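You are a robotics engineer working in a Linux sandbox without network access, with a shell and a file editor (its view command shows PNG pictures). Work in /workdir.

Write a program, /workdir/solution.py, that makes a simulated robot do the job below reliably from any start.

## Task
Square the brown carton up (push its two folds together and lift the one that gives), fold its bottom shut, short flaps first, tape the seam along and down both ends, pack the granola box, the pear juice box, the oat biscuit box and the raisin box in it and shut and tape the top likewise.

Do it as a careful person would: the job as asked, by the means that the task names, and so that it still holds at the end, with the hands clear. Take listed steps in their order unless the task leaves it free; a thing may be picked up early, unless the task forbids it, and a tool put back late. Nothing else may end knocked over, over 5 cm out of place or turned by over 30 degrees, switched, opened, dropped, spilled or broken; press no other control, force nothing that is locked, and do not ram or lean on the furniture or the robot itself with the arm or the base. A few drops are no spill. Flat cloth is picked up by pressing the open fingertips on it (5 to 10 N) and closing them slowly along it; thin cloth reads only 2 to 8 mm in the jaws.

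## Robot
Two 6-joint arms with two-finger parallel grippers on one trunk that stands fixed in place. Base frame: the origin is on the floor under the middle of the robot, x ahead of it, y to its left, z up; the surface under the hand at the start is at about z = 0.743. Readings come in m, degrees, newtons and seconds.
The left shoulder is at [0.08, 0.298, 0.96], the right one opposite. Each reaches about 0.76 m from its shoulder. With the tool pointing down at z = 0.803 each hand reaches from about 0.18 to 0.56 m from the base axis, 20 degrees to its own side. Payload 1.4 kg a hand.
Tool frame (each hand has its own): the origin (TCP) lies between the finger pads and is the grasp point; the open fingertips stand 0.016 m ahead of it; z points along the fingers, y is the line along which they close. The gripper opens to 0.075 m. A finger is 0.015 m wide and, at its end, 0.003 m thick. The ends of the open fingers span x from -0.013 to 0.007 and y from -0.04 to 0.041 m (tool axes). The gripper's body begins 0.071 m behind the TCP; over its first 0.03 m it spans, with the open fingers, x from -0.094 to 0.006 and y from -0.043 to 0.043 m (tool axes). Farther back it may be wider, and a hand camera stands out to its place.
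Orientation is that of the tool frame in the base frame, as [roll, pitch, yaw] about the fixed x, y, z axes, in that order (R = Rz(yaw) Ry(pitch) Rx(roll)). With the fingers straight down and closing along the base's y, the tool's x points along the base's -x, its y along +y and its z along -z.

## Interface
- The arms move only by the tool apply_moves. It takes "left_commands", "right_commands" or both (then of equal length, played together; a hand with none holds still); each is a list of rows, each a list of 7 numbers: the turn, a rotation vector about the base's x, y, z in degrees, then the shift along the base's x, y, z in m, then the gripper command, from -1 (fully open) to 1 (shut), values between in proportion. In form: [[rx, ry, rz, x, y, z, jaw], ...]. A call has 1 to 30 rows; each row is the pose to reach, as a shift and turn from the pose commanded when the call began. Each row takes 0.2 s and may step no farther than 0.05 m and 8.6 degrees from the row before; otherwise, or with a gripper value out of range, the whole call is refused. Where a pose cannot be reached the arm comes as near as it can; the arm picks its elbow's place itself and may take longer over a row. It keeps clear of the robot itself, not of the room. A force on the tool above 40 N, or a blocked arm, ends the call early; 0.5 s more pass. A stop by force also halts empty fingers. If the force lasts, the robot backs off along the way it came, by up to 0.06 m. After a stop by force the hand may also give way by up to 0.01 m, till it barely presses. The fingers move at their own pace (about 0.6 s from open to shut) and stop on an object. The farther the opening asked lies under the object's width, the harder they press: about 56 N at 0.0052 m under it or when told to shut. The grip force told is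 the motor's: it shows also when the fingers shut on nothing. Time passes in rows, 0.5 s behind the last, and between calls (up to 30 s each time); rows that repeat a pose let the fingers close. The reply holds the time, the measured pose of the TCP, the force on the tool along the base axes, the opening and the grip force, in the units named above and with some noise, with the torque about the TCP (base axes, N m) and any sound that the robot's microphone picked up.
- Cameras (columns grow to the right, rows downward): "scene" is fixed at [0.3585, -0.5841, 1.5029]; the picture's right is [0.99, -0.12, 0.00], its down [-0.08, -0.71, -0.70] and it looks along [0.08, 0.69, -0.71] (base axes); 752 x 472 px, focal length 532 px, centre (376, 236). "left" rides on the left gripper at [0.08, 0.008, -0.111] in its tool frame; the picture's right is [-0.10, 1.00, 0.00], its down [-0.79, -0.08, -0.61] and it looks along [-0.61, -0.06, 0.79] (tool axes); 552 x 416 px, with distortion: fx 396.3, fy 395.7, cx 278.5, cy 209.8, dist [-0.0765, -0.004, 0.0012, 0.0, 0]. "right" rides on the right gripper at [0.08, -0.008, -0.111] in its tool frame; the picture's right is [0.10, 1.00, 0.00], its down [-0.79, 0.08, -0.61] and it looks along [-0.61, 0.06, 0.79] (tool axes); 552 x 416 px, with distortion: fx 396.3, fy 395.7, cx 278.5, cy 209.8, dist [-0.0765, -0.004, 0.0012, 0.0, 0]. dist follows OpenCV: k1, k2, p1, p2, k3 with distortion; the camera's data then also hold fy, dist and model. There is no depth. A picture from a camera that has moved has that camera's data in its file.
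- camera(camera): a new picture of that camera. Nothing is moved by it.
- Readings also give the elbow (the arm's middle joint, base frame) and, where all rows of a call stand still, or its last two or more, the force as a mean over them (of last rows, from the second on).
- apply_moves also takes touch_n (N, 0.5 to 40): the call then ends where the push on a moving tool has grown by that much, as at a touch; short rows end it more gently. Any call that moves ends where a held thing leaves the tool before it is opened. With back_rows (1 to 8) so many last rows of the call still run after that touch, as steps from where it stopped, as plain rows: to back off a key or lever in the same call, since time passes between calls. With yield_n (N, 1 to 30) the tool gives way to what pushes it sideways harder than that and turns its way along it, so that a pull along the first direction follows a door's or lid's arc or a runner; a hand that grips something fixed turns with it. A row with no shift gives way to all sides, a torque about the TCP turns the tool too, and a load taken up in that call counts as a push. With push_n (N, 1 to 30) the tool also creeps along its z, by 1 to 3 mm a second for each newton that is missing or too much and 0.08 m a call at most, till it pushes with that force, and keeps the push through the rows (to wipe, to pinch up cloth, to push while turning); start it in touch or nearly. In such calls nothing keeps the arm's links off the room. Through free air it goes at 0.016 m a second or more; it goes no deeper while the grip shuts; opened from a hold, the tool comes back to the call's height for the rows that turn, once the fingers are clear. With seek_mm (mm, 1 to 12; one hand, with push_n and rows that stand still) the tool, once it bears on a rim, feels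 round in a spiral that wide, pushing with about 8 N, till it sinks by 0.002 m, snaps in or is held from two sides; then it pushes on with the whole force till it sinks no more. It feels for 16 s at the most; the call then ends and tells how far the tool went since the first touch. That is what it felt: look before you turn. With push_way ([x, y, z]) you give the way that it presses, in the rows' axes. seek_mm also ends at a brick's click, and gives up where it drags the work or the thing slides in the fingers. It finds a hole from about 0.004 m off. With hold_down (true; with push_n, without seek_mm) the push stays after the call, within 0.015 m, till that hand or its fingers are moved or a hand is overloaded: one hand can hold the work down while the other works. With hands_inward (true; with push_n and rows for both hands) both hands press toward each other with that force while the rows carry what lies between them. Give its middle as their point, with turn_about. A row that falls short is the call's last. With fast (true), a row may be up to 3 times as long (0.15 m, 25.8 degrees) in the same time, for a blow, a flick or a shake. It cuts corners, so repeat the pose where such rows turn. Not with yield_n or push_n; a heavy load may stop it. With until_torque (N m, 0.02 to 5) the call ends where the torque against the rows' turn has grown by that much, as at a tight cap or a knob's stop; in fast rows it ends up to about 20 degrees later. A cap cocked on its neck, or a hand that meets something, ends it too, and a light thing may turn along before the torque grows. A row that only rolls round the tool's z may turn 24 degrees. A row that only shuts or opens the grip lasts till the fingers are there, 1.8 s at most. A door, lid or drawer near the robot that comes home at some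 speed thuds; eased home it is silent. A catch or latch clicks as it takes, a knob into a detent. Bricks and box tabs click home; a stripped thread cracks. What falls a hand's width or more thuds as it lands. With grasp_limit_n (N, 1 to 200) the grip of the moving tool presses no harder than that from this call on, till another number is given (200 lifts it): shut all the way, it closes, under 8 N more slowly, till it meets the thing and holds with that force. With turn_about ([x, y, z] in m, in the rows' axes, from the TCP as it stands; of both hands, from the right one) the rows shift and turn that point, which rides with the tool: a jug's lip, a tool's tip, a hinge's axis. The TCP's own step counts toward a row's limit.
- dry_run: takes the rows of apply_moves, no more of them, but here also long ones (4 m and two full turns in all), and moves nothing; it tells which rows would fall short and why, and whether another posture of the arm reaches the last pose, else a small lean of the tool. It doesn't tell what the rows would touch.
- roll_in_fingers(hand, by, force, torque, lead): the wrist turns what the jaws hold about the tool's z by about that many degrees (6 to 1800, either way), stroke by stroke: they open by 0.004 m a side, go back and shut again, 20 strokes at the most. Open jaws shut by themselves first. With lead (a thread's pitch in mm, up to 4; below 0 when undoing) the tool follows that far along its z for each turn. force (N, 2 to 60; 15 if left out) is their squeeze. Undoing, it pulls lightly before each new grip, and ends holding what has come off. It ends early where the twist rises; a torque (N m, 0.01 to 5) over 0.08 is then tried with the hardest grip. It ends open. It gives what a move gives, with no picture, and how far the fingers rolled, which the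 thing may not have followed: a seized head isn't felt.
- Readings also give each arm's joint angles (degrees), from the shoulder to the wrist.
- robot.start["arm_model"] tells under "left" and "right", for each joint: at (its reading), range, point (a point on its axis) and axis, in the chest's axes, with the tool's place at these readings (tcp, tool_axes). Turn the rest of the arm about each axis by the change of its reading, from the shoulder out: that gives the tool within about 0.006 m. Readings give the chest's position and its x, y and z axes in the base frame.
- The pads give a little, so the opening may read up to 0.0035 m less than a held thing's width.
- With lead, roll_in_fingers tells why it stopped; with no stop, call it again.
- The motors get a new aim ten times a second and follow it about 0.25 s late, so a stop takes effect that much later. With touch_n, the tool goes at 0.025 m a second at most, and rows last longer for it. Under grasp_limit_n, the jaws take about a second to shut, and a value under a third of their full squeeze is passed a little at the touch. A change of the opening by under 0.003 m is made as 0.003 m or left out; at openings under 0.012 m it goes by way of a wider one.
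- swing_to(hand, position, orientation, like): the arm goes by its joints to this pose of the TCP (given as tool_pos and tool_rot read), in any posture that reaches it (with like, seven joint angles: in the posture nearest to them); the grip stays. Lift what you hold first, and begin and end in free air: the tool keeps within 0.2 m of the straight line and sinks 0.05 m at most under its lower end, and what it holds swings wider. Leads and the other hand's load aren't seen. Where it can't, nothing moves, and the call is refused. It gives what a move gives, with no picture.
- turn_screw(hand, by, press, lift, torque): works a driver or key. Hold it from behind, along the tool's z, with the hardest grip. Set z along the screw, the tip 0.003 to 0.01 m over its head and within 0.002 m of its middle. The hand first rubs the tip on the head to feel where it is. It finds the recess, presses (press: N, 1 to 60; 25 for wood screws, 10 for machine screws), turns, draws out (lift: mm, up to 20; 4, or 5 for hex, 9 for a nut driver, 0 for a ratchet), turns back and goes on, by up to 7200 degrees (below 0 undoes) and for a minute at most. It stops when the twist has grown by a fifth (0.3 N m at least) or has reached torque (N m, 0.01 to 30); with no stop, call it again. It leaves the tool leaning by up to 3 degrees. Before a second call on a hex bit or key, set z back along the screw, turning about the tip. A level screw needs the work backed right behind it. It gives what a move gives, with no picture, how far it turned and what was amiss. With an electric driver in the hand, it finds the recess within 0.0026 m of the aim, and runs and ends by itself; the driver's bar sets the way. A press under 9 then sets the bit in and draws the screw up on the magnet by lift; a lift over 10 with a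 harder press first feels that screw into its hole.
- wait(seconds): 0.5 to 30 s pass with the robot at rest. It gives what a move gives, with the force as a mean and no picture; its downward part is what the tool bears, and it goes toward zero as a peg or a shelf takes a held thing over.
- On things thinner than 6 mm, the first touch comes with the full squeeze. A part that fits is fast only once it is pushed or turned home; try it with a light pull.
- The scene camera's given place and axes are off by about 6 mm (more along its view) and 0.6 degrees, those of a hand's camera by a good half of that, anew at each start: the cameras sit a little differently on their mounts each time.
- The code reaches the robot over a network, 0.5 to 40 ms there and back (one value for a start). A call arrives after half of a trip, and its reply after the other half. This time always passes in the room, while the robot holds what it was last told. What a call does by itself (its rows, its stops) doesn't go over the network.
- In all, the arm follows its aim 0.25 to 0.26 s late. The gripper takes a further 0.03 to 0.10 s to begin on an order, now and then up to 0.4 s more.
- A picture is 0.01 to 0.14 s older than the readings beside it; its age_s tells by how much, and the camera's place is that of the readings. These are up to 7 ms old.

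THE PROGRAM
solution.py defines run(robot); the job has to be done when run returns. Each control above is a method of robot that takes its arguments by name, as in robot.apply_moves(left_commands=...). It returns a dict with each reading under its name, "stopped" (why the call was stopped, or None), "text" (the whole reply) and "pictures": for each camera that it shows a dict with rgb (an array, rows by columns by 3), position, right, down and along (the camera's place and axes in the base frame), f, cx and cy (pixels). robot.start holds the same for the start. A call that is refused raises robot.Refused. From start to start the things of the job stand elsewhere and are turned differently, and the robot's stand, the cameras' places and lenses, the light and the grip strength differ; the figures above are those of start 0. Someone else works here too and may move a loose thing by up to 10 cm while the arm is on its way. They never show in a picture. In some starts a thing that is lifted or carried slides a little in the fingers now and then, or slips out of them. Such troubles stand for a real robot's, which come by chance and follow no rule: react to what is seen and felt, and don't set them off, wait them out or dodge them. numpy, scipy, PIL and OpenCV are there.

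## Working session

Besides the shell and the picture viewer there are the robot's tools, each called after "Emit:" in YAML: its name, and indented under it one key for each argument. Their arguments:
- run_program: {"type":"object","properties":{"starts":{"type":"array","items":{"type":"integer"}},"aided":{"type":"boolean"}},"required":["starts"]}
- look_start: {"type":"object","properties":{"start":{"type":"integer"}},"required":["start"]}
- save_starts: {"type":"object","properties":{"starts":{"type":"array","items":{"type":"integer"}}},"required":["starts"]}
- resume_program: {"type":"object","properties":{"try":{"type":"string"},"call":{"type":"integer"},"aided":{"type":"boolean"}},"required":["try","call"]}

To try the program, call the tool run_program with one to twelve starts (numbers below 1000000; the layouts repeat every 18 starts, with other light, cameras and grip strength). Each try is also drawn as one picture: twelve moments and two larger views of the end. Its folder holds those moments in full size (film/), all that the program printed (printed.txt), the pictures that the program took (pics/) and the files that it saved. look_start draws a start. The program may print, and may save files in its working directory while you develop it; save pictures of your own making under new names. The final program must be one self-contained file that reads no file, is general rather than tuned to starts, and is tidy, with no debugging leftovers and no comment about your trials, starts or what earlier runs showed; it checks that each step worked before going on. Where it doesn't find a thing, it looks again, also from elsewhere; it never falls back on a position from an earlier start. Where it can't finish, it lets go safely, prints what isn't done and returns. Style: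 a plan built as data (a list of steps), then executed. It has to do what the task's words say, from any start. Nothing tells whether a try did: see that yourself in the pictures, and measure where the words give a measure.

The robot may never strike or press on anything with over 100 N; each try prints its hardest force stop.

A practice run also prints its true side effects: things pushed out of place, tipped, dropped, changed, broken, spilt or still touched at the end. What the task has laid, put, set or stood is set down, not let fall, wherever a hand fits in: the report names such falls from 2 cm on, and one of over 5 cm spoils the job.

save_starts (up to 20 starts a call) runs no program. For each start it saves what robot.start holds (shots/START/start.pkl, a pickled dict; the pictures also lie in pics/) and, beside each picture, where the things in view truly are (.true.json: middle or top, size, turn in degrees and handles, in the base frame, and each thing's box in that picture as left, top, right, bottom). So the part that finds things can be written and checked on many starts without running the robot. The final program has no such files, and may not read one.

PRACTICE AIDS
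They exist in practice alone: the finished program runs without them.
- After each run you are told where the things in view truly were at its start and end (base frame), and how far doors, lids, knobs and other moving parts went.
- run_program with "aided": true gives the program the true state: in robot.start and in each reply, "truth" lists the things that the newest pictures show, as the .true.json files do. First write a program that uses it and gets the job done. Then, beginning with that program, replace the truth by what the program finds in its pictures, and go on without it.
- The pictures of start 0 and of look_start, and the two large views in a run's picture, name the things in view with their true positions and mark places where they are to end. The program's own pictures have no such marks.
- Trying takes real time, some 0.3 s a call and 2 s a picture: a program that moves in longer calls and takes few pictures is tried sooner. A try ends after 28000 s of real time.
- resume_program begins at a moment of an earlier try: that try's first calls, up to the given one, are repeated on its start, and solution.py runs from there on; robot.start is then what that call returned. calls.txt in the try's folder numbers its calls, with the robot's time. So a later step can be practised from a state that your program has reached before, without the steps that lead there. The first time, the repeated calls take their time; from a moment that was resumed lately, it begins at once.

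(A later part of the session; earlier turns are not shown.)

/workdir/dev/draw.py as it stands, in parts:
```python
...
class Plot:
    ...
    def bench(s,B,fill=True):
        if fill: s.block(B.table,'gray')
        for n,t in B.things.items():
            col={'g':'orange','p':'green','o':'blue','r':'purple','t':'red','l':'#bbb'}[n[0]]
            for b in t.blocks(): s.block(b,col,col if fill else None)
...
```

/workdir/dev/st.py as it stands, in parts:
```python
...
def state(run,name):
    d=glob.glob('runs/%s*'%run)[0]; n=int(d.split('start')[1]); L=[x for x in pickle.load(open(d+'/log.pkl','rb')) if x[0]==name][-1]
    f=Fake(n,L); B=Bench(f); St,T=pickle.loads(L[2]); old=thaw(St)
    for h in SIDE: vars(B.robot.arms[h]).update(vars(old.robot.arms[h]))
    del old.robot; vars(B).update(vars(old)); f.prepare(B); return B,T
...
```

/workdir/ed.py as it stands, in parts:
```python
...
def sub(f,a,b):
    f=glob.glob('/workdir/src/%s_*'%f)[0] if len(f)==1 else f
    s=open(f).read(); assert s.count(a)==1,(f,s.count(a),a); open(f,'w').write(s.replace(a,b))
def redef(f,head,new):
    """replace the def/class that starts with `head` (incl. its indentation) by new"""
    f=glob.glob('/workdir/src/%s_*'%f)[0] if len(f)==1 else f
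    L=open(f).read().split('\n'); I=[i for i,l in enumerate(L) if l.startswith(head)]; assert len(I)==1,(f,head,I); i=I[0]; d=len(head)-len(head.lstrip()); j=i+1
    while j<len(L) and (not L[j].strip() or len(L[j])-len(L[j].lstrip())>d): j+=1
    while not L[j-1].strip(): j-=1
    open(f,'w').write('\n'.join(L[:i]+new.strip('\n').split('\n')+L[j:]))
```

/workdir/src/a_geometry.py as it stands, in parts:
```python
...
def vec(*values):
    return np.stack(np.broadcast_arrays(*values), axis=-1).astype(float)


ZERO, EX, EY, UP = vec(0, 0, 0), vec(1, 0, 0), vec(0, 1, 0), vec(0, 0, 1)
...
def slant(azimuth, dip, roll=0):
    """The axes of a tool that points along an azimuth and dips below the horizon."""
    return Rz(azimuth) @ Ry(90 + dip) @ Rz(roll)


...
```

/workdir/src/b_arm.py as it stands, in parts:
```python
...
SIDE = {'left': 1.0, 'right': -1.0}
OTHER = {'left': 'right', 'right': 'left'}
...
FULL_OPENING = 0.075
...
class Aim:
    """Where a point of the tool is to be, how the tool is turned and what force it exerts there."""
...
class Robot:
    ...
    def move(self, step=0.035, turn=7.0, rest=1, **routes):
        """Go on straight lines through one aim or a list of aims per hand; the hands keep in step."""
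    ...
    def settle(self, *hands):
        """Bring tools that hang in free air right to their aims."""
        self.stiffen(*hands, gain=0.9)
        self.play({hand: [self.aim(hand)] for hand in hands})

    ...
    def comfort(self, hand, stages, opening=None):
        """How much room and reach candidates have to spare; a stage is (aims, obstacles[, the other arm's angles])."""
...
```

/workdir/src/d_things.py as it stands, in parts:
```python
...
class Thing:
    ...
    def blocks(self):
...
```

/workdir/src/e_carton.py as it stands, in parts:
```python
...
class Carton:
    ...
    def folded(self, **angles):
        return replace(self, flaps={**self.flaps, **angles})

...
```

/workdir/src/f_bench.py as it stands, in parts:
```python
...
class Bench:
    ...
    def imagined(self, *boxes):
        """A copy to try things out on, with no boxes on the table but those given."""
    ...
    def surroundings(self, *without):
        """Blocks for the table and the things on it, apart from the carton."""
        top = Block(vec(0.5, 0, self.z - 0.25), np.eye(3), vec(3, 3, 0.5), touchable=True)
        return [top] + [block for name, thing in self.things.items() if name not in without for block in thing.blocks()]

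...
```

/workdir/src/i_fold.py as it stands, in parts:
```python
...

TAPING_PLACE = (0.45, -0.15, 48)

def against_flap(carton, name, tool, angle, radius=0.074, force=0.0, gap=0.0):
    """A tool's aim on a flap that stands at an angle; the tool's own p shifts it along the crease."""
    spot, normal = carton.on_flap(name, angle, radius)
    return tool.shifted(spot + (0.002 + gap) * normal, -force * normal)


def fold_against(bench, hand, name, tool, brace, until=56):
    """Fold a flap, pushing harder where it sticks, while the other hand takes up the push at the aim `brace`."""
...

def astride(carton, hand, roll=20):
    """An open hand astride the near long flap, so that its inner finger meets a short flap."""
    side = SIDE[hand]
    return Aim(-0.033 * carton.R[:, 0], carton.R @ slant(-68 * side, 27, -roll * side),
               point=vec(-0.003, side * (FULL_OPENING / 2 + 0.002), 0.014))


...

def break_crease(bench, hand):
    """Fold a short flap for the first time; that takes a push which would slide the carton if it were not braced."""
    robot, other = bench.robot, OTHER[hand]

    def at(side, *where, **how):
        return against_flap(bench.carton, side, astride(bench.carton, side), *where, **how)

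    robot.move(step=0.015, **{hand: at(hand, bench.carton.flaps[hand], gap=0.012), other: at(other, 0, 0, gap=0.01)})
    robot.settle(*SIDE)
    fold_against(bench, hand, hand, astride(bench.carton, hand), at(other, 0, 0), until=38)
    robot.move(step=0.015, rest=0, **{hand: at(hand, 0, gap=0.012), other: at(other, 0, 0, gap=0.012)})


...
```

```bash
cd /workdir && cat dev/harness.py mk.py sum.py
```

```text
# ---- experiment harness
import os as _os, pickle as _pk, io as _io, contextlib as _cl, traceback as _tb, time as _time, zlib as _zl
np.set_printoptions(precision=3, suppress=True, linewidth=170)
def freeze(x):
    if isinstance(x,dict): return {k:freeze(v) for k,v in x.items() if k not in ('api','pictures') and not callable(v)}
    if isinstance(x,(list,tuple)): return type(x)(freeze(v) for v in x)
    if type(x).__name__ in ('Bench','Robot','Arm','Aim','Eyes','Thing','Carton','Block','View','Fit','Grasp'): return {'__c':type(x).__name__,**freeze({k:v for k,v in vars(x).items() if k not in ('tones','free')})}
    return x
def thaw(x):
    if isinstance(x,(list,tuple)): return type(x)(thaw(v) for v in x)
    if not isinstance(x,dict): return x
    d={k:thaw(v) for k,v in x.items() if k!='__c'}
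    if '__c' not in x: return d
    o=object.__new__(globals()[x['__c']]); vars(o).update(d); return o
class Spy:
    """logs calls, keeps truth"""
    def __init__(s,api):
        s.api=api; s.Refused=api.Refused; s.start=api.start; s.T={}; s.fresh={}; s.now={}; s.log=[]; s.bot=None; s.verbose=False; s.pics=[]; s.looks=[]; s.fake=type(api).__name__=='Fake'
        if 'left_tool_pos' not in s.start: s.start=api.wait(seconds=0.5)
        s.note(s.start); s.t=s.start['time_s']
    def note(s,r):
        s.fresh={x['name']:x for x in r.get('truth') or []}; s.T.update(s.fresh)
    def camera(s,**k):
        r=s.api.camera(**k); s.note(r); s.now.update(s.fresh); s.pics.append([k['camera'],s.t,dict(s.fresh)]); return r
    def __getattr__(s,n):
        def f(**k):
            r=getattr(s.api,n)(**k); s.t=r.get('time_s',s.t); s.now={}
            ex=[l for l in r['text'].split('\n') if not l.startswith(('left_','right_','chest','time_s','left joints','right joints','stops so far'))]
            if ex and 'heard: rip' not in ex[0]: print('   !! %.1f'%s.t,n,ex)
            if n=='apply_moves' and s.verbose and not s.fake:
                for h in SIDE:
                    if h+'_commands' in k:
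                        a=s.bot.arms[h]; R=Rotation.from_euler('xyz',r[h+'_tool_rot'],degrees=True).as_matrix(); p=vec(*r[h+'_tool_pos']); q=inverse(h,p,R)[0]; p=p+R@a.twist@a.aim.point
                        print('  t=%.1f'%s.t,h[0],p,'err',((p-a.aim.p)*1000).round(),'F',np.round(r[h+'_wrist_force']),'op',r[h+'_opening'])
            return r
        return f
def mark(B,name):
    a=B.robot.api; a.log.append((name,a.t,_pk.dumps((freeze(B),a.T)))); print('== mark',name,a.t,'cpu %.0f'%(_time.process_time()-_T0))
def truth_of(T,c):
    """true centre (xy), yaw, skew near the believed carton c"""
    g=lambda n:T.get('brown carton'+n); P=lambda n:vec(*g(n)['centre']); o={}
    for a,b in (('',' back wall'),(' left wall',' right wall')):
        if g(a) and g(b): o['p']=(P(a)+P(b))/2
    for n in (' left wall',' right wall'):
        if g(n) and 'now' in g(n): o['wall']=g(n)['now']
    if g(' back wall') and 'wall' not in o: o['wall']=180-g(' back wall')['now']
    for n in (' front top flap',' back top flap',' front bottom flap',' back bottom flap'):
        if g(n) and 'axis' in g(n): o['yaw']=c.yaw+wrap(heading(vec(*g(n)['axis']))-90-c.yaw,180)
    if 'p' not in o and 'yaw' in o:
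        for n in (' left wall',' right wall'):
            if g(n): d=direction(o['yaw']+90); o['p']=P(n)-d*np.sign((P(n)-c.centre)@d)*0.12
    return o
def flaps_of(T): return ' '.join('%s=%g'%(''.join(w[0] for w in n.split()[2:4]),round(t['now'])) for n,t in sorted(T.items()) if 'now' in t and abs(t['now'])>1.5 and 'flap' in n)
def report(B,fit=None):
    a=B.robot.api; c=B.carton; o=truth_of(a.now,c)
    print('   %s#%d t=%.0f'%('see' if fit else 'peek',len(a.pics),a.t),*((c.place[:2],'yaw %.0f skew %.0f'%(c.yaw,c.skew),' '.join('%s%.0f'%(k[0],v) for k,v in c.flaps.items()),'sup %.2f/%d'%(fit.support,fit.evidence)) if fit else ()),
          '| err',((c.centre-o['p'])*1000).round() if 'p' in o else '?','%.0f'%(c.yaw-o['yaw']) if 'yaw' in o else '?','wall',o.get('wall'),flaps_of(a.now))
def peek(B,*cams):
    if B.robot.api.fake: return
    for c in cams or ('scene',): B.view(c)
    report(B)
_view=Bench.view
def _v(B,camera):
    v=_view(B,camera); a=B.robot.api; a.pics[-1].append(dict(op=B.robot.opening(camera) if camera in SIDE else 0,balls=v.balls,white=B.eyes.white[camera].copy(),error=B.eyes.error[camera].copy(),carton=freeze(B.carton),things=freeze(B.things))); return v
Bench.view=_v
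_glance=Bench.glance
def _g(B,*a,**k):
    api=B.robot.api
    if api.fake: return [],Fit(0,np.zeros((3,6)),1,100)
    api.looks.append((len(api.pics),freeze((B.carton,a,k)))); fit=None
    try: views,fit=_glance(B,*a,**k)
    finally: report(B,fit)
    return views,fit
Bench.glance=_g
def errs_of(B):
    T=B.robot.api.T; o=[]
    for n,t in B.things.items():
        x=T.get({GUN:'red tape gun'}.get(n,n))
        if x: o.append('%s %.0f,%.0f,%.0f'%(n[:4],*(t.place-vec(*x['centre']))[:2]*1000,wrap(t.yaw-x['yaw'],180 if 'box' in n else 360)))
    return ' | '.join(o)+''.join(' | z %.0f'%((B.z-x['foot_top_z'][0])*1000) for n,x in T.items() if 'pear' in n)
def run(api):
    global _T0; _T0=_time.process_time()
    spy=Spy(api); B=Bench(spy); f=_io.StringIO(); done=None
    if 'STATE' in globals():
        done,blob=STATE; S,T=_pk.loads(_zl.decompress(blob)); spy.T={**T,**spy.T}; old=thaw(S)
        for h in SIDE: vars(B.robot.arms[h]).update(vars(old.robot.arms[h]))
        del old.robot; vars(old).pop('stations',0); vars(B).update(vars(old))
    spy.bot=B.robot
    if spy.fake: api.prepare(B)
    with _cl.redirect_stdout(f):
        try: main(B,done)
        except Exception: print(''.join([l[:170]+'\n' for l in _tb.format_exc().splitlines() if l.strip(' ~^')][-7:]))
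        mark(B,'end')
    if spy.fake: print(f.getvalue()[-int(_os.environ.get('V',1500)):] if 'V' in _os.environ or 'Error' in f.getvalue() or 'Failed' in f.getvalue() else 'kinematics ok, cpu %.0f'%(_time.process_time()-_T0)); return
    open('out.txt','w').write(f.getvalue()); _pk.dump(spy.log,open('log.pkl','wb')); _pk.dump((spy.pics,spy.looks),open('pics.pkl','wb'))
NAMES='survey square stand shorts longs tape flip pack1 pack2 pack3 pack4 shorts2 longs2 tape2 home clear'.split()
def main(B,done):
    for n,step in list(zip(NAMES,PLAN))[NAMES.index(done)+1 if done in NAMES else 0:]:
        if not carry_out(B,*step): print('GAVE UP (Failed) at',n); break
        mark(B,n)
        if n=='survey': print(errs_of(B),{h:to_rotvec(a.twist).round(1) for h,a in B.robot.arms.items()}); report(B)
        if n==globals().get('UNTIL'): break

def roller_report(r,m,miss):
    B=r.bench; a=B.robot.api
    if a.fake: return
    if m[2]%90==0: B.view('left'); B.view('scene')
    R=B.carton.R; o=truth_of(a.now,B.carton); mm=lambda v:(v@R*1000).round().astype(int); g=a.now.get('red tape gun'); p,Rr=B.robot.reading('right')
    print('   roll',m,'miss',mm(miss),'felt',mm(r.felt),'trim',mm(r.trim),'moved',mm(o['p']-B.carton.centre) if 'p' in o else '','%.0f'%(o.get('yaw',np.nan)-B.carton.yaw),
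          'gun',mm(vec(*g['centre'])-p-Rr@B.robot.arms['right'].twist@TAPING.in_tool(vec(0,0,.029))) if g else '',' '.join(x for x in flaps_of(a.now).split() if x[-3:]!='=90'),B.robot.heard.replace('heard:','')); B.robot.heard=''
def felt(r,h):
    a=r.arms[h]; q=inverse(h,*r.reading(h))[0]; lag=inverse(h,a.command.p,a.command.R)[0]-q
    J=np.array([lean_for(h,q,e,a.aim.point) for e in np.eye(3)]).T
    return np.linalg.lstsq(J/friction(q)[:,None],lag/friction(q),rcond=None)[0]
def tips(B,*x):
    c=B.carton; o=truth_of(B.robot.api.now,c); p0=o.get('p',c.centre); r=B.robot
    if not r.api.fake: print('      ',np.round(x,1),' | '.join('%s at %s miss %s F %s'%(h[0],(((r.place(h)-p0)@c.R-UP*HEIGHT/2)*1000).round(),((r.place(h)-r.aim(h).p)@c.R*1000).round(),(felt(r,h)@c.R).round(1)) for h in SIDE))

def packed_report(B):
    T=B.robot.api.now
    print('     packed:',*['%s %s yaw %.0f tilt %s |'%(n[:4],((vec(*T[n]['centre'])-B.carton.centre)@B.carton.R*1000).round(),wrap(T[n]['yaw']-B.carton.yaw-90,180),T[n].get('tilt')) for n in B.packed if n in T])

def traced(name,say,after=False):
    f=globals()[name]
    def g(*a,**k):
        if not after: print('  >',name,say(*a))
        r=f(*a,**k)
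        if after: print('  >',name,say(r,*a))
        return r
    globals()[name]=g
_at=lambda t:'(%.2f %.2f %.0f)'%(*t.place[:2],t.yaw)
_gr=lambda g:'off %.3f dip %.0f'%(g.p[0],np.degrees(np.arcsin(-g.R[2,2])))
traced('choose_station',lambda r,B,u,f:'%s -> %s spare %.3f'%(_at(B.carton),_at(r[0]),f(B.imagined(),r[0])),True)
traced('plan_shift',lambda r,B,g:'%s -> %s'%(_at(B.carton),_at(r[1][-1])),True)
traced('drag_box',lambda r,B,b:'%s %s -> %s'%(b.name,_at(b),_at(B.things[b.name])),True)
traced('pick_up',lambda B,h,n,g:'%s %s %s'%(n,_at(B.things[n]),_gr(g)))
traced('put_down',lambda B,h,g,t:_at(t))
import sys,pickle,glob,json,zlib,os,numpy as np
# [UNTIL=mark] mk.py exp START | mk.py exp runNo[_startN] markName  -> solution.py (experiment) + offline reach check; prints the call to resume from
s=''.join(open(f).read() for f in sorted(glob.glob('src/[a-y]_*.py')))+open('dev/harness.py').read()+''.join(open('dev/%s.py'%e).read() for e in sys.argv[1].split(','))
L=None
if len(sys.argv)>3:
    d=glob.glob('runs/%s*'%sys.argv[2])[0]; n=int(d.split('start')[1])
    L=[x for x in pickle.load(open(d+'/log.pkl','rb')) if x[0]==sys.argv[3]][-1]
    c=[l.split() for l in open(d+'/calls.txt') if l[0].isdigit()]
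    print(d,[x[0] for x in c if abs(float(x[1])-L[1])<0.11 and x[3]!='camera'])
    s+='\nSTATE=%r\n'%((os.environ.get('AS',L[0]),zlib.compress(L[2])),)
else: n=int(sys.argv[2])
if os.environ.get('UNTIL'): s+='\nUNTIL=%r\n'%os.environ['UNTIL']
open('solution.py','w').write(s)
if os.environ.get('NOFAKE'): sys.exit()
import solution as S
exec(open('dev/fake.py').read())
S.run(Fake(n,L))
import sys,glob,re
# sum.py [runNo] : one paragraph per start
n=sys.argv[1] if len(sys.argv)>1 else sorted(glob.glob('runs/*'))[-1][5:8]
for d in sorted(glob.glob('runs/%s*'%n),key=lambda d:int(d.split('start')[1])):
    o=[]
    try: L=open(d+'/out.txt').read().split('\n')
    except OSError: print(d,'no out.txt'); continue
    for l in L:
        if l.startswith('== mark'): w=l.split(); o.append('%s@%.0f'%(w[2],float(w[3])))
        elif '!!' in l:
            if re.sub(r"heard: |snap|rip|[\[\]', ]",'',l.split(' ',6)[6]): o.append('{%s}'%l.strip()[3:150].replace('apply_moves ',''))
        elif l and not l.startswith(' ') and '| z ' not in l: o.append('<%s>'%l.split(': ',1)[-1][:110])
        elif 'no give' in l: o.append('nogive')
    print(d[5:],' '.join(o),'\n')
```

```bash
cd /workdir && for s in 0 1 2 17; do echo "--- $s"; cut -c1-190 runs/075_start$s/out.txt | awk '/mark stand/{print; exit} {print}' | head -48; done
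```

```text
--- 0
== mark survey 16.9 cpu 6
gran -3,-3,0 | pear -2,-2,-0 | oat  -3,-3,1 | rais -3,-2,-1 | z 2 {'left': array([-0.5,  0.3, -2.8]), 'right': array([-1.6, -0.9, -0.6])}
   peek#14 t=17 | err [-4. -4.  0.] 0 wall 2.0 
  > choose_station (0.41 -0.03 20) -> (0.42 -0.20 0) spare 0.030
  > plan_shift (0.41 -0.03 20) -> (0.42 -0.20 0)
      lag [ 4. -6. -0.] [ -8. -10.   0.]
      lag [-1.  1. -0.] [-2. -1.  0.]
   see#17 t=47 [ 0.427 -0.186] yaw -0 skew -88 n0 f0 l0 r0 sup 0.79/112 | err [-5. -3.  0.] -0 wall 2.0 
   see#20 t=90 [ 0.423 -0.031] yaw -0 skew 0 n-2 f-1 l-1 r-1 sup 0.60/170 | err [-3. -3.  2.] -0 wall 90.0 
== mark square 89.8 cpu 7
  > choose_station (0.42 -0.03 -0) -> (0.42 -0.03 -0) spare 0.026
   !! 104.8 apply_moves ['the right forearm leant on something, up to 7 N']
   see#23 t=112 [ 0.395 -0.031] yaw 4 skew -6 n2 f-0 l-2 r3 sup 0.58/175 | err [-1. -4.  2.] -1 wall 83.3 
== mark stand 112.2 cpu 7
--- 1
== mark survey 18.9 cpu 6
gran -5,-4,0 | pear -5,-1,0 | oat  -4,-3,-1 | rais -13,10,90 | tape 0,2,1 | z 1 {'left': array([-0.8,  3.1,  0.4]), 'right': array([-0.6,  1.9,  3.1])}
   peek#14 t=19 | err [-8. -3. -1.] 0 wall 2.0 
  > choose_station (0.46 -0.19 -34) -> (0.39 -0.16 0) spare 0.015
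  > pick_up granola box (0.38 0.07 20) off 0.000 dip 90
   locate granola box 13 0.89 23
   spot granola box gran -8,-9,-0 | pear -5,-1,0 | oat  -4,-3,-1 | rais -13,10,90 | tape 0,2,1 | z 1
  > put_down (0.45 0.40 -16)
  > plan_shift (0.46 -0.19 -34) -> (0.39 -0.16 0)
      lag [-13.  -2.  -0.] [ 43. -10.   0.]
   see#19 t=70 [ 0.376 -0.15 ] yaw -6 skew -88 n0 f0 l0 r0 sup 0.77/102 | err [-7. -2. -1.] -0 wall 2.0 
  > plan_shift (0.38 -0.15 -6) -> (0.39 -0.16 0)
      lag [-9. -7. -0.] [ 36. -11.   0.]
      lag [-6.  3. -0.] [-4.  1.  0.]
      lag [-6.  3. -0.] [-4.  1.  0.]
   see#22 t=93 [ 0.394 -0.149] yaw 1 skew -88 n0 f0 l0 r0 sup 0.79/105 | err [-7. -3. -1.] -0 wall 2.0 
   see#25 t=137 [ 0.39  -0.007] yaw 2 skew -0 n-2 f-1 l-2 r2 sup 0.57/141 | err [-6. -3.  1.] 0 wall 90.1 
== mark square 136.8 cpu 8
  > choose_station (0.39 -0.01 2) -> (0.39 -0.01 2) spare 0.027
   !! 148.3 apply_moves ['right hand out of reach, approached as far as the arm can: row 8 (row 8: the arm would meet the other arm; short by 0.007 m and 4.0 degrees)']
stand it up, bottom uppermost: the arms stopped short: a pose was out of reach
   see#28 t=158 [ 0.325 -0.124] yaw 14 skew -7 n5 f-4 l-1 r6 sup 0.53/105 | err [ -1. -16.   5.] 0 wall 71.4 bb=-4
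  > choose_station (0.33 -0.12 14) -> (0.45 -0.11 0) spare 0.021
  > plan_shift (0.33 -0.12 14) -> (0.45 -0.11 0)
      lag [9. 4. 0.] [-2. -3.  0.]
      lag [ 0. -1.  0.] [ 1. -1.  0.]
   see#31 t=177 [ 0.337 -0.129] yaw 6 skew -13 n9 f-5 l-1 r11 sup 0.54/99 | err [ -4. -16.   6.] -0 wall 67.0 bb=-4
  > plan_shift (0.34 -0.13 6) -> (0.45 -0.11 0)
      lag [7. 4. 0.] [ 1. -4. -0.]
      lag [ 0. -1.  0.] [-2. -1. -0.]
   see#34 t=196 [ 0.335 -0.116] yaw 6 skew -22 n4 f-5 l-0 r4 sup 0.61/116 | err [-6. -2.  1.] 0 wall 67.0 bb=-4
  > plan_shift (0.34 -0.12 6) -> (0.45 -0.11 0)
      lag [10.  4. -0.] [ 1. -3.  0.]
      lag [-0.  0.  0.] [-2. -0.  0.]
   see#37 t=217 [ 0.335 -0.115] yaw 6 skew -23 n2 f-5 l-0 r2 sup 0.64/123 | err [-6. -2.  1.] 0 wall 67.0 bb=-4
  > plan_shift (0.34 -0.12 6) -> (0.45 -0.11 0)
      lag [ 7.  5. -0.] [ 0. -4.  0.]
      lag [-0. -1. -0.] [-0. -0.  0.]
   see#40 t=238 [ 0.336 -0.115] yaw 6 skew -23 n2 f-5 l0 r3 sup 0.65/125 | err [-5. -2.  1.] 0 wall 67.0 bb=-4
  > plan_shift (0.34 -0.12 6) -> (0.45 -0.11 0)
      lag [8. 2. 0.] [ 2. -3. -0.]
      lag [ 2. -0.  0.] [-0. -1. -0.]
   !! 254.1 apply_moves ['right hand out of reach, approached as far as the arm can: row 3 (row 3: joint 4 at its end (1 is at the shoulder); short by 0.023 m and 4.0 degrees)']
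stand it up, bottom uppermost: the arms stopped short: a pose was out of reach
   see#43 t=266 [ 0.335 -0.115] yaw 6 skew -23 n2 f-5 l0 r1 sup 0.65/125 | err [-6. -2.  1.] 0 wall 67.0 bb=-4
  > choose_station (0.34 -0.12 6) -> (0.39 -0.07 0) spare 0.025
  > plan_shift (0.34 -0.12 6) -> (0.39 -0.07 0)
      lag [5. 2. 0.] [-2. -0.  0.]
--- 2
== mark survey 17.4 cpu 6
gran -1,1,1 | pear -3,2,1 | oat  -1,3,2 | rais -0,4,-2 | tape 8,4,1 | z -1 {'left': array([-0.7,  5.6, -1.2]), 'right': array([-0.9, -3.1, -0.3])}
   peek#14 t=17 | err [ 1.  0. -3.] 1 wall 2.0 
  > choose_station (0.45 -0.24 -13) -> (0.45 -0.24 -13) spare 0.019
  > pick_up granola box (0.47 0.09 46) off 0.000 dip 80
   locate granola box 7 0.65 30
   spot granola box gran -1,-24,3 | pear -3,2,1 | oat  -1,3,2 | rais -0,4,-2 | tape 8,4,1 | z -1
square the carton up: the granola box has been moved
   see#19 t=38 [ 0.452 -0.236] yaw -13 skew -88 n0 f0 l0 r0 sup 0.77/92 | err [ 1. -0. -3.] 1 wall 2.0 
  > choose_station (0.45 -0.24 -13) -> (0.45 -0.24 -13) spare 0.019
  > pick_up granola box (0.47 0.06 48) off 0.000 dip 80
   locate granola box 7 0.59 27
   spot granola box gran -0,-23,2 | pear -3,2,1 | oat  -1,3,2 | rais -0,4,-2 | tape 8,4,1 | z -1
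  > put_down (0.57 0.30 -0)
  > pick_up oat biscuit box (0.63 0.03 23) off 0.000 dip 45
   locate oat biscuit box 13 0.79 35
   spot oat biscuit box gran 9,1,4 | pear -3,2,1 | oat  -2,-10,4 | rais -0,4,-2 | tape 8,4,1 | leaf 42,-40,-0 | z -1
  > put_down (0.40 0.32 4)
   see#26 t=130 [ 0.47 -0.07] yaw -7 skew -1 n-2 f-1 l0 r-1 sup 0.61/164 | err [-3. -1. -1.] 1 wall 89.7 
== mark square 130.0 cpu 9
  > choose_station (0.47 -0.07 -7) -> (0.45 -0.07 0) spare 0.025
  > plan_shift (0.47 -0.07 -7) -> (0.45 -0.07 0)
      lag [-1. -1. -0.] [ 0. -1.  0.]
   see#29 t=145 [ 0.469 -0.067] yaw -4 skew -0 n-3 f-1 l0 r-1 sup 0.57/149 | err [-2.  1. -1.] 1 wall 89.8 
  > plan_shift (0.47 -0.07 -4) -> (0.45 -0.07 0)
      lag [-3. -1. -0.] [-0. -0.  0.]
   see#32 t=161 [ 0.468 -0.068] yaw -4 skew -3 n-3 f-2 l-0 r-2 sup 0.59/146 | err [-3. -1. -1.] 1 wall 87.2 
  > plan_shift (0.47 -0.07 -4) -> (0.45 -0.07 0)
      lag [-7. -2. -0.] [-1.  1.  0.]
      lag [ 0. -1. -0.] [-0. -1. -0.]
   see#35 t=175 [ 0.468 -0.066] yaw -4 skew -4 n-3 f-2 l-0 r-1 sup 0.59/144 | err [-3. -0. -1.] 1 wall 86.4 
  > plan_shift (0.47 -0.07 -4) -> (0.45 -0.07 0)
      lag [-4. -2. -0.] [-0.  1.  0.]
   see#38 t=190 [ 0.468 -0.066] yaw -4 skew -6 n-3 f-2 l-0 r-1 sup 0.61/149 | err [-3. -0. -1.] 1 wall 84.4 
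  > plan_shift (0.47 -0.07 -4) -> (0.45 -0.07 0)
      lag [ 0. -1. -0.] [ 1. -0. -0.]
   see#41 t=205 [ 0.465 -0.065] yaw -2 skew -7 n-3 f-2 l-0 r-1 sup 0.61/149 | err [-2. -1. -1.] 1 wall 83.4 
stand it up, bottom uppermost: the carton does not get to where there is room
   see#44 t=212 [ 0.466 -0.063] yaw -2 skew -6 n-3 f-1 l1 r-2 sup 0.61/153 | err [-1.  1. -1.] 1 wall 83.4 
  > choose_station (0.47 -0.06 -2) -> (0.45 -0.07 0) spare 0.025
   see#47 t=233 [ 0.436 -0.054] yaw 7 skew -13 n2 f-0 l1 r-3 sup 0.55/155 | err [-0. -2. -2.] 1 wall 75.7 
== mark stand 232.7 cpu 14
--- 17
== mark survey 19.2 cpu 6
gran -2,-1,-0 | pear -0,1,-0 | oat  0,-0,-1 | rais -1,1,-1 | tape 10,0,1 | z -2 {'left': array([-1.2,  1. , -0.2]), 'right': array([0.6, 2.4, 1.4])}
   peek#14 t=19 | err [-1. -1. -3.] 0 wall 2.0 
  > choose_station (0.48 -0.17 21) -> (0.45 -0.20 0) spare 0.019
  > pick_up oat biscuit box (0.49 0.12 18) off 0.000 dip 90
   locate oat biscuit box 13 0.88 34
   spot oat biscuit box gran -2,-1,-0 | pear -0,1,-0 | oat  1,2,-0 | rais -1,1,-1 | tape 10,0,1 | leaf -1,2,-0 | z -2
  > put_down (0.50 0.37 10)
  > plan_shift (0.48 -0.17 21) -> (0.45 -0.20 0)
      lag [ 41. -13.   0.] [-17. -12.  -0.]
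   see#19 t=68 [ 0.43  -0.174] yaw 5 skew -88 n0 f0 l0 r0 sup 0.80/124 | err [-2. -1. -3.] -0 wall 2.0 
  > plan_shift (0.43 -0.17 5) -> (0.45 -0.20 0)
      lag [ 22. -14.   0.] [  5. -14.   0.]
      lag [ 6. -4.  0.] [ 4. -3.  0.]
      lag [ 3. -3.  0.] [ 3. -1.  0.]
   see#22 t=92 [ 0.448 -0.185] yaw -1 skew -88 n0 f0 l0 r0 sup 0.79/121 | err [-1. -1. -3.] 0 wall 2.0 
   see#25 t=134 [ 0.449 -0.04 ] yaw 1 skew 0 n-3 f-0 l-1 r1 sup 0.59/156 | err [-2. -1. -1.] 0 wall 90.4 
== mark square 133.8 cpu 8
  > choose_station (0.45 -0.04 1) -> (0.45 -0.04 1) spare 0.019
   see#28 t=155 [ 0.415 -0.037] yaw 4 skew 0 n1 f0 l-1 r1 sup 0.52/153 | err [ 0.  3. -2.] 0 wall 90.5 
== mark stand 155.4 cpu 8
```

```bash
cd /workdir && cat src/a_geometry.py | sed -n 1,116p; cat dev/st.py dev/all.py dev/fake.py
```

```text
import copy
import functools
import itertools
import math
from dataclasses import dataclass, field, replace

import cv2
import numpy as np
from scipy import linalg, optimize
from scipy.spatial.transform import Rotation


class Failed(Exception):
    """A step did not work."""


# ---------------------------------------------------------------- geometry
# Lengths are in metres, angles in degrees. Most functions also take whole arrays of candidates.

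def vec(*values):
    return np.stack(np.broadcast_arrays(*values), axis=-1).astype(float)


ZERO, EX, EY, UP = vec(0, 0, 0), vec(1, 0, 0), vec(0, 1, 0), vec(0, 0, 1)
LEVEL = EX + EY


def norm(v):
    return np.linalg.norm(v, axis=-1)


def unit(v):
    return v / np.linalg.norm(v, axis=-1, keepdims=True)


def sin(degrees):
    return np.sin(np.radians(degrees))


def cos(degrees):
    return np.cos(np.radians(degrees))


def angle_of(x, y):
    return np.degrees(np.arctan2(y, x))


def heading(v):
    return angle_of(v[..., 0], v[..., 1])


def direction(degrees):
    return vec(cos(degrees), sin(degrees), 0)


def wrap(degrees, period=360):
    return (degrees + period / 2) % period - period / 2


def about_axis(i, degrees):
    c, s, j, k = cos(degrees), sin(degrees), (i + 1) % 3, (i + 2) % 3
    R = np.zeros(np.shape(c) + (3, 3))
    R[..., i, i], R[..., j, j], R[..., k, k], R[..., k, j], R[..., j, k] = 1, c, c, s, -s
    return R


def Rx(degrees):
    return about_axis(0, degrees)


def Ry(degrees):
    return about_axis(1, degrees)


def Rz(degrees):
    return about_axis(2, degrees)


def slant(azimuth, dip, roll=0):
    """The axes of a tool that points along an azimuth and dips below the horizon."""
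    return Rz(azimuth) @ Ry(90 + dip) @ Rz(roll)


def turned(R, v):
    return (R @ v[..., None])[..., 0]


def from_rotvec(degrees):
    return Rotation.from_rotvec(degrees, degrees=True).as_matrix()


def to_rotvec(R):
    return Rotation.from_matrix(R).as_rotvec(degrees=True)


def combinations(*choices):
    """One flat array for each list of choices, together covering all combinations."""
    return [axis.ravel().astype(float) for axis in np.meshgrid(*choices)]


@dataclass
class Block:
    """A cuboid: its middle, its axes and its edge lengths."""
    centre: np.ndarray
    R: np.ndarray
    size: np.ndarray
    touchable: bool = False       # whether the fingers are meant to come right up to it

    def distance(self, points):
        d = np.abs((points - self.centre) @ self.R) - self.size / 2
        return norm(np.maximum(d, 0)) + np.minimum(d.max(axis=-1), 0)


def distance_to(blocks, points):
    return np.min([block.distance(points) for block in blocks], axis=0, initial=1.0)

import pickle,glob,solution as S
from solution import *
exec(open('dev/fake.py').read())
def state(run,name):
    d=glob.glob('runs/%s*'%run)[0]; n=int(d.split('start')[1]); L=[x for x in pickle.load(open(d+'/log.pkl','rb')) if x[0]==name][-1]
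    f=Fake(n,L); B=Bench(f); St,T=pickle.loads(L[2]); old=thaw(St)
    for h in SIDE: vars(B.robot.arms[h]).update(vars(old.robot.arms[h]))
    del old.robot; vars(B).update(vars(old)); f.prepare(B); return B,T
exec(open('dev/draw.py').read())
VAR=sorted([n for n in pickle.load(open('dev/maps.pkl','rb')) if n!=24],key=lambda n:(n%18,n))
def fresh(n):
    f=Fake(n); B=Bench(Spy(f)); B.robot.api.bot=B.robot; f.prepare(B); B.survey(); return B
# python3 dev/all.py [variants] : whole plan on the Fake
import sys,os,io,contextlib,re,multiprocessing as mp
os.environ['V']='100000'; os.environ['OMP_NUM_THREADS']=os.environ['OPENBLAS_NUM_THREADS']='1'
exec(open('dev/st.py').read())
def one(n):
    f=io.StringIO()
    with contextlib.redirect_stdout(f): S.run(Fake(n))
    o=f.getvalue(); open('/tmp/fake%d.txt'%n,'w').write(o); L=o.split('\n')
    bad=[l[:110] for l in L if l and not l.startswith((' ','==','{'))]
    return '%3d %s shifts %d picks %d drags %d | %s'%(n,L[-3][8:],o.count('> plan_shift'),o.count('> pick_up'),o.count('> drag'),' ; '.join(dict.fromkeys(bad)))
with mp.Pool(2) as p:
    for r in p.imap(one,list(map(int,sys.argv[1:])) or VAR): print(r,flush=True)
class Fake:
    Refused=KeyError
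    def __init__(s,n,L=None):
        s.n=n; s.L=L; s.d=pickle.load(open(f'shots/{n if n<108 else n%18}/start.pkl','rb')); s.d['text']='time_s'
        if L: s.d=dict(pickle.loads(L[2])[0]['robot']['reply'],pictures=s.d['pictures'],text='time_s')
        s.start=dict(s.d)
    def prepare(s,B):
        s.B=B
        def survey():
            th,tab,_=pickle.load(open('dev/maps.pkl','rb'))[s.n]; B.table=S.Block(**tab); B.things={k:S.Thing(k,*v) for k,v in th.items()}
            f=B.things.pop(S.FLAT); B.z=f.place[2]; B.carton=S.Carton(f.place,S.wrap(f.yaw+90)); B.gun_home=B.things.get(S.GUN); B.look()
        B.survey=survey; S.check_tape=lambda b: b.look()
        B.find=lambda name,*a,**k: B.things[name]
    def apply_moves(s,**k):
        for h in S.SIDE:
            if h+'_commands' in k:
                a=s.B.robot.arms[h]; p,R=S.forward(h,a.q); s.d[h+'_tool_pos']=p; s.d[h+'_tool_rot']=S.Rotation.from_matrix(R).as_euler('xyz',degrees=True)
                w=[0.0217 if n==S.GUN else S.SIZE[n][1]-0.003 for n,t in s.B.things.items() if t.blocks()[0].distance(p)<0.005]
                s.d[h+'_opening']=a.opening or (s.d[h+'_opening'] if a.weight else w[0] if w else 0.0027); n=len(k[h+'_commands'])
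        s.d['time_s']=round(s.d['time_s']+0.2*n+0.5,1)
        return dict(s.d)
    def camera(s,**k): return dict(s.d)
    wait=swing_to=camera
```

```bash
cd /workdir && cat ed.py && cat > /tmp/e1.py <<'EOF'
exec(open('ed.py').read())
redef('i','def break_crease','''def break_crease(bench, hand):
    """Fold a short flap for the first time; that takes a push which would slide the carton if it were not braced."""
    robot, other = bench.robot, OTHER[hand]

    def at(side, *where, **how):
        return against_flap(bench.carton, side, fork(bench.carton, side), *where, **how)

    robot.move(step=0.015, **{hand: at(hand, bench.carton.flaps[hand], gap=0.012), other: at(other, 0, -0.01, gap=0.01)})
    robot.settle(*SIDE)
    fold_against(bench, hand, hand, fork(bench.carton, hand), at(other, 0, -0.01))
    robot.move(step=0.015, rest=0, **{hand: at(hand, 0, gap=0.015), other: at(other, 0, -0.01, gap=0.015)})
''')
sub('i','def astride(','''def fork(carton, hand):
    """An open hand with both fingertips on an end of the carton, so that it cannot shear."""
    return Aim(ZERO, carton.R @ slant(-90 * SIDE[hand], FORK_DIP))


def astride(''')
sub('i','TAPING_PLACE =','FORK_DIP = 45\nTAPING_PLACE =')
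EOF
python3 /tmp/e1.py && NOFAKE=1 python3 mk.py p 0 && cat > /tmp/m1.py <<'EOF'
exec(open('dev/st.py').read())
B,T=state('075_start17','square'); B=B.imagined(); B.things={}
for a in B.robot.arms.values(): a.twist=np.eye(3)
def table(f,c0,yaws,xs,ys):
    print('      '+' | '.join(' '.join('%3.0f'%(y*100) for y in ys) for _ in yaws), yaws)
    for x in xs: print('%.2f  '%x+' | '.join(' '.join('%3.0f'%max(-99,1000*f(B,replace(c0,place=vec(x,y,B.z),yaw=yaw))) for y in ys) for yaw in yaws))
xs=np.arange(.33,.53,.03); ys=np.arange(-.16,.09,.04)
print('stand'); table(room_to_stand,B.carton,(-15,0,15),xs,ys)
st=replace(B.carton,tip=0.)
print('shorts'); table(room_for_short_flaps,st,(-15,0,15),xs,ys)
for dip in (35,50):
    S.FORK_DIP=dip
    f=lambda b,c:min(b.robot.comfort(h,[(against_flap(c,h,fork(c,h),*m),b.surroundings()+c.folded(**{h:m[0]}).blocks()) for m in ((0,.074,0,.04),(0,-.01,0,.012),(60,.07))],FULL_OPENING)[0] for h in SIDE)
    print('fork',dip); table(f,st,(-15,0,15),xs,ys)
EOF
python3 /tmp/m1.py 2>&1 | tail -50
```

```text
import glob
def sub(f,a,b):
    f=glob.glob('/workdir/src/%s_*'%f)[0] if len(f)==1 else f
    s=open(f).read(); assert s.count(a)==1,(f,s.count(a),a); open(f,'w').write(s.replace(a,b))
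def redef(f,head,new):
    """replace the def/class that starts with `head` (incl. its indentation) by new"""
    f=glob.glob('/workdir/src/%s_*'%f)[0] if len(f)==1 else f
    L=open(f).read().split('\n'); I=[i for i,l in enumerate(L) if l.startswith(head)]; assert len(I)==1,(f,head,I); i=I[0]; d=len(head)-len(head.lstrip()); j=i+1
    while j<len(L) and (not L[j].strip() or len(L[j])-len(L[j].lstrip())>d): j+=1
    while not L[j-1].strip(): j-=1
    open(f,'w').write('\n'.join(L[:i]+new.strip('\n').split('\n')+L[j:]))
stand
      -16 -12  -8  -4   0   4   8 | -16 -12  -8  -4   0   4   8 | -16 -12  -8  -4   0   4   8 (-15, 0, 15)
0.33    8   8   8   8   8   8   8 | -24   7   7   7   7   7   7 |  -8  -8 -19   7   7   7   7
0.36   13  13  13  13  13  13   8 | -16  11  11  11  11  11   4 | -17 -16  -3   8   8   8 -12
0.39   24  24  24  24  24  17 -13 |  -1  16  16  16  16  13 -17 | -21 -19  -5  12  13   7 -23
0.42   34  34  34  34  21 -12 -35 |  -1  16  26  26  16 -12 -40 | -24 -18  -3  13  10 -17 -46
0.45   40  51  39  19 -12 -30 -58 | -18  18  33  13 -12 -35 -63 | -22 -13 -21   7 -16 -41 -69
0.48   40  27  11 -12 -31 -55 -83 | -14  21   5 -14 -36 -61 -88 | -15  -6 -12 -21 -43 -67 -94
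0.51   10 -12 -18 -36 -58 -82 -99 |  -4 -12 -24 -42 -63 -87 -99 | -12 -16 -31 -49 -70 -94 -99
shorts
      -16 -12  -8  -4   0   4   8 | -16 -12  -8  -4   0   4   8 | -16 -12  -8  -4   0   4   8 (-15, 0, 15)
0.33  -11 -39 -40 -40 -25  14  -2 | -21   0  14  14  17  15  15 | -40 -24  -2  14 -24 -41 -41
0.36   -3 -10 -10 -10 -10  14   3 | -10  15  33  33  35  34  34 | -38 -20   3  14 -11 -11 -11
0.39   19  19  19  19  19  19   6 |   1  28  51  55  55  55  51 | -37 -18   6  19  19  19  19
0.42   38  38  38  38  38  35   7 |  10  38  51  56  65  56  51 | -38 -17   7  35  38  38  38
0.45   52  57  51  49  50  33   6 |  18  46  52  57  65  57  52 | -41 -19   6  33  50  49  51
0.48   54  61  59  54  51  30   3 |  23  50  53  57  65  57  53 | -48 -23   3  30  51  54  59
0.51   56  63  58  54  50  24  -4 |  27  51  53  58  65  58  53 | -69 -32  -4  24  50  54  58
fork 35
      -16 -12  -8  -4   0   4   8 | -16 -12  -8  -4   0   4   8 | -16 -12  -8  -4   0   4   8 (-15, 0, 15)
0.33  -16   1  24  13  -5 -21 -35 | -35 -21  -4  16  31  16  -4 | -60 -48 -35 -21  -5  13  24
0.36   -9   9  22   5 -12 -27 -41 | -35 -21  -3  17  31  17  -3 | -68 -55 -42 -27 -12   5  21
0.39   -3  16  10  -5 -21 -36 -51 | -37 -22  -4  15  31  15  -4 | -85 -67 -51 -37 -21  -6  10
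0.42    0   8  -5 -20 -36 -52 -71 | -42 -25  -7  12  31  12  -7 | -99 -96 -71 -52 -36 -20  -6
0.45  -14 -27 -40 -53 -65 -76 -85 | -50 -31 -12   7  26   7 -12 | -98 -92 -85 -76 -65 -53 -40
0.48  -43 -38 -39 -51 -63 -73 -81 | -72 -42 -21  -1  18  -1 -21 | -94 -88 -81 -72 -62 -51 -39
0.51  -76 -71 -70 -71 -74 -80 -89 | -77 -68 -40 -15   5 -15 -39 | -99 -99 -89 -81 -75 -71 -70
fork 50
      -16 -12  -8  -4   0   4   8 | -16 -12  -8  -4   0   4   8 | -16 -12  -8  -4   0   4   8 (-15, 0, 15)
0.33    3  14  14  14   9  -2 -13 | -13  -2  11  14  14  14  11 | -34 -24 -13  -2   8  14  14
0.36    8  14  14  12   2  -8 -18 | -13  -2  11  14  14  14  11 | -40 -29 -19  -8   2  12  14
0.39   12  14   9   2  -7 -16 -26 | -15  -3   9  14  14  14   9 | -50 -38 -27 -16  -7   2   9
0.42  -18  -6  -7 -12 -20 -29 -40 | -19  -7   6  14  14  14   6 | -81 -54 -40 -29 -20 -13  -7
0.45  -31 -26 -35 -43 -51 -59 -66 | -26 -13  -0  11  14  12  -0 | -77 -72 -66 -59 -51 -43 -35
0.48  -62 -51 -43 -41 -49 -56 -63 | -40 -24 -10   2  12   2 -10 | -73 -68 -62 -56 -49 -41 -43
0.51  -93 -82 -74 -70 -68 -69 -74 | -59 -53 -29 -14  -4 -14 -29 | -92 -82 -74 -70 -69 -70 -75
```

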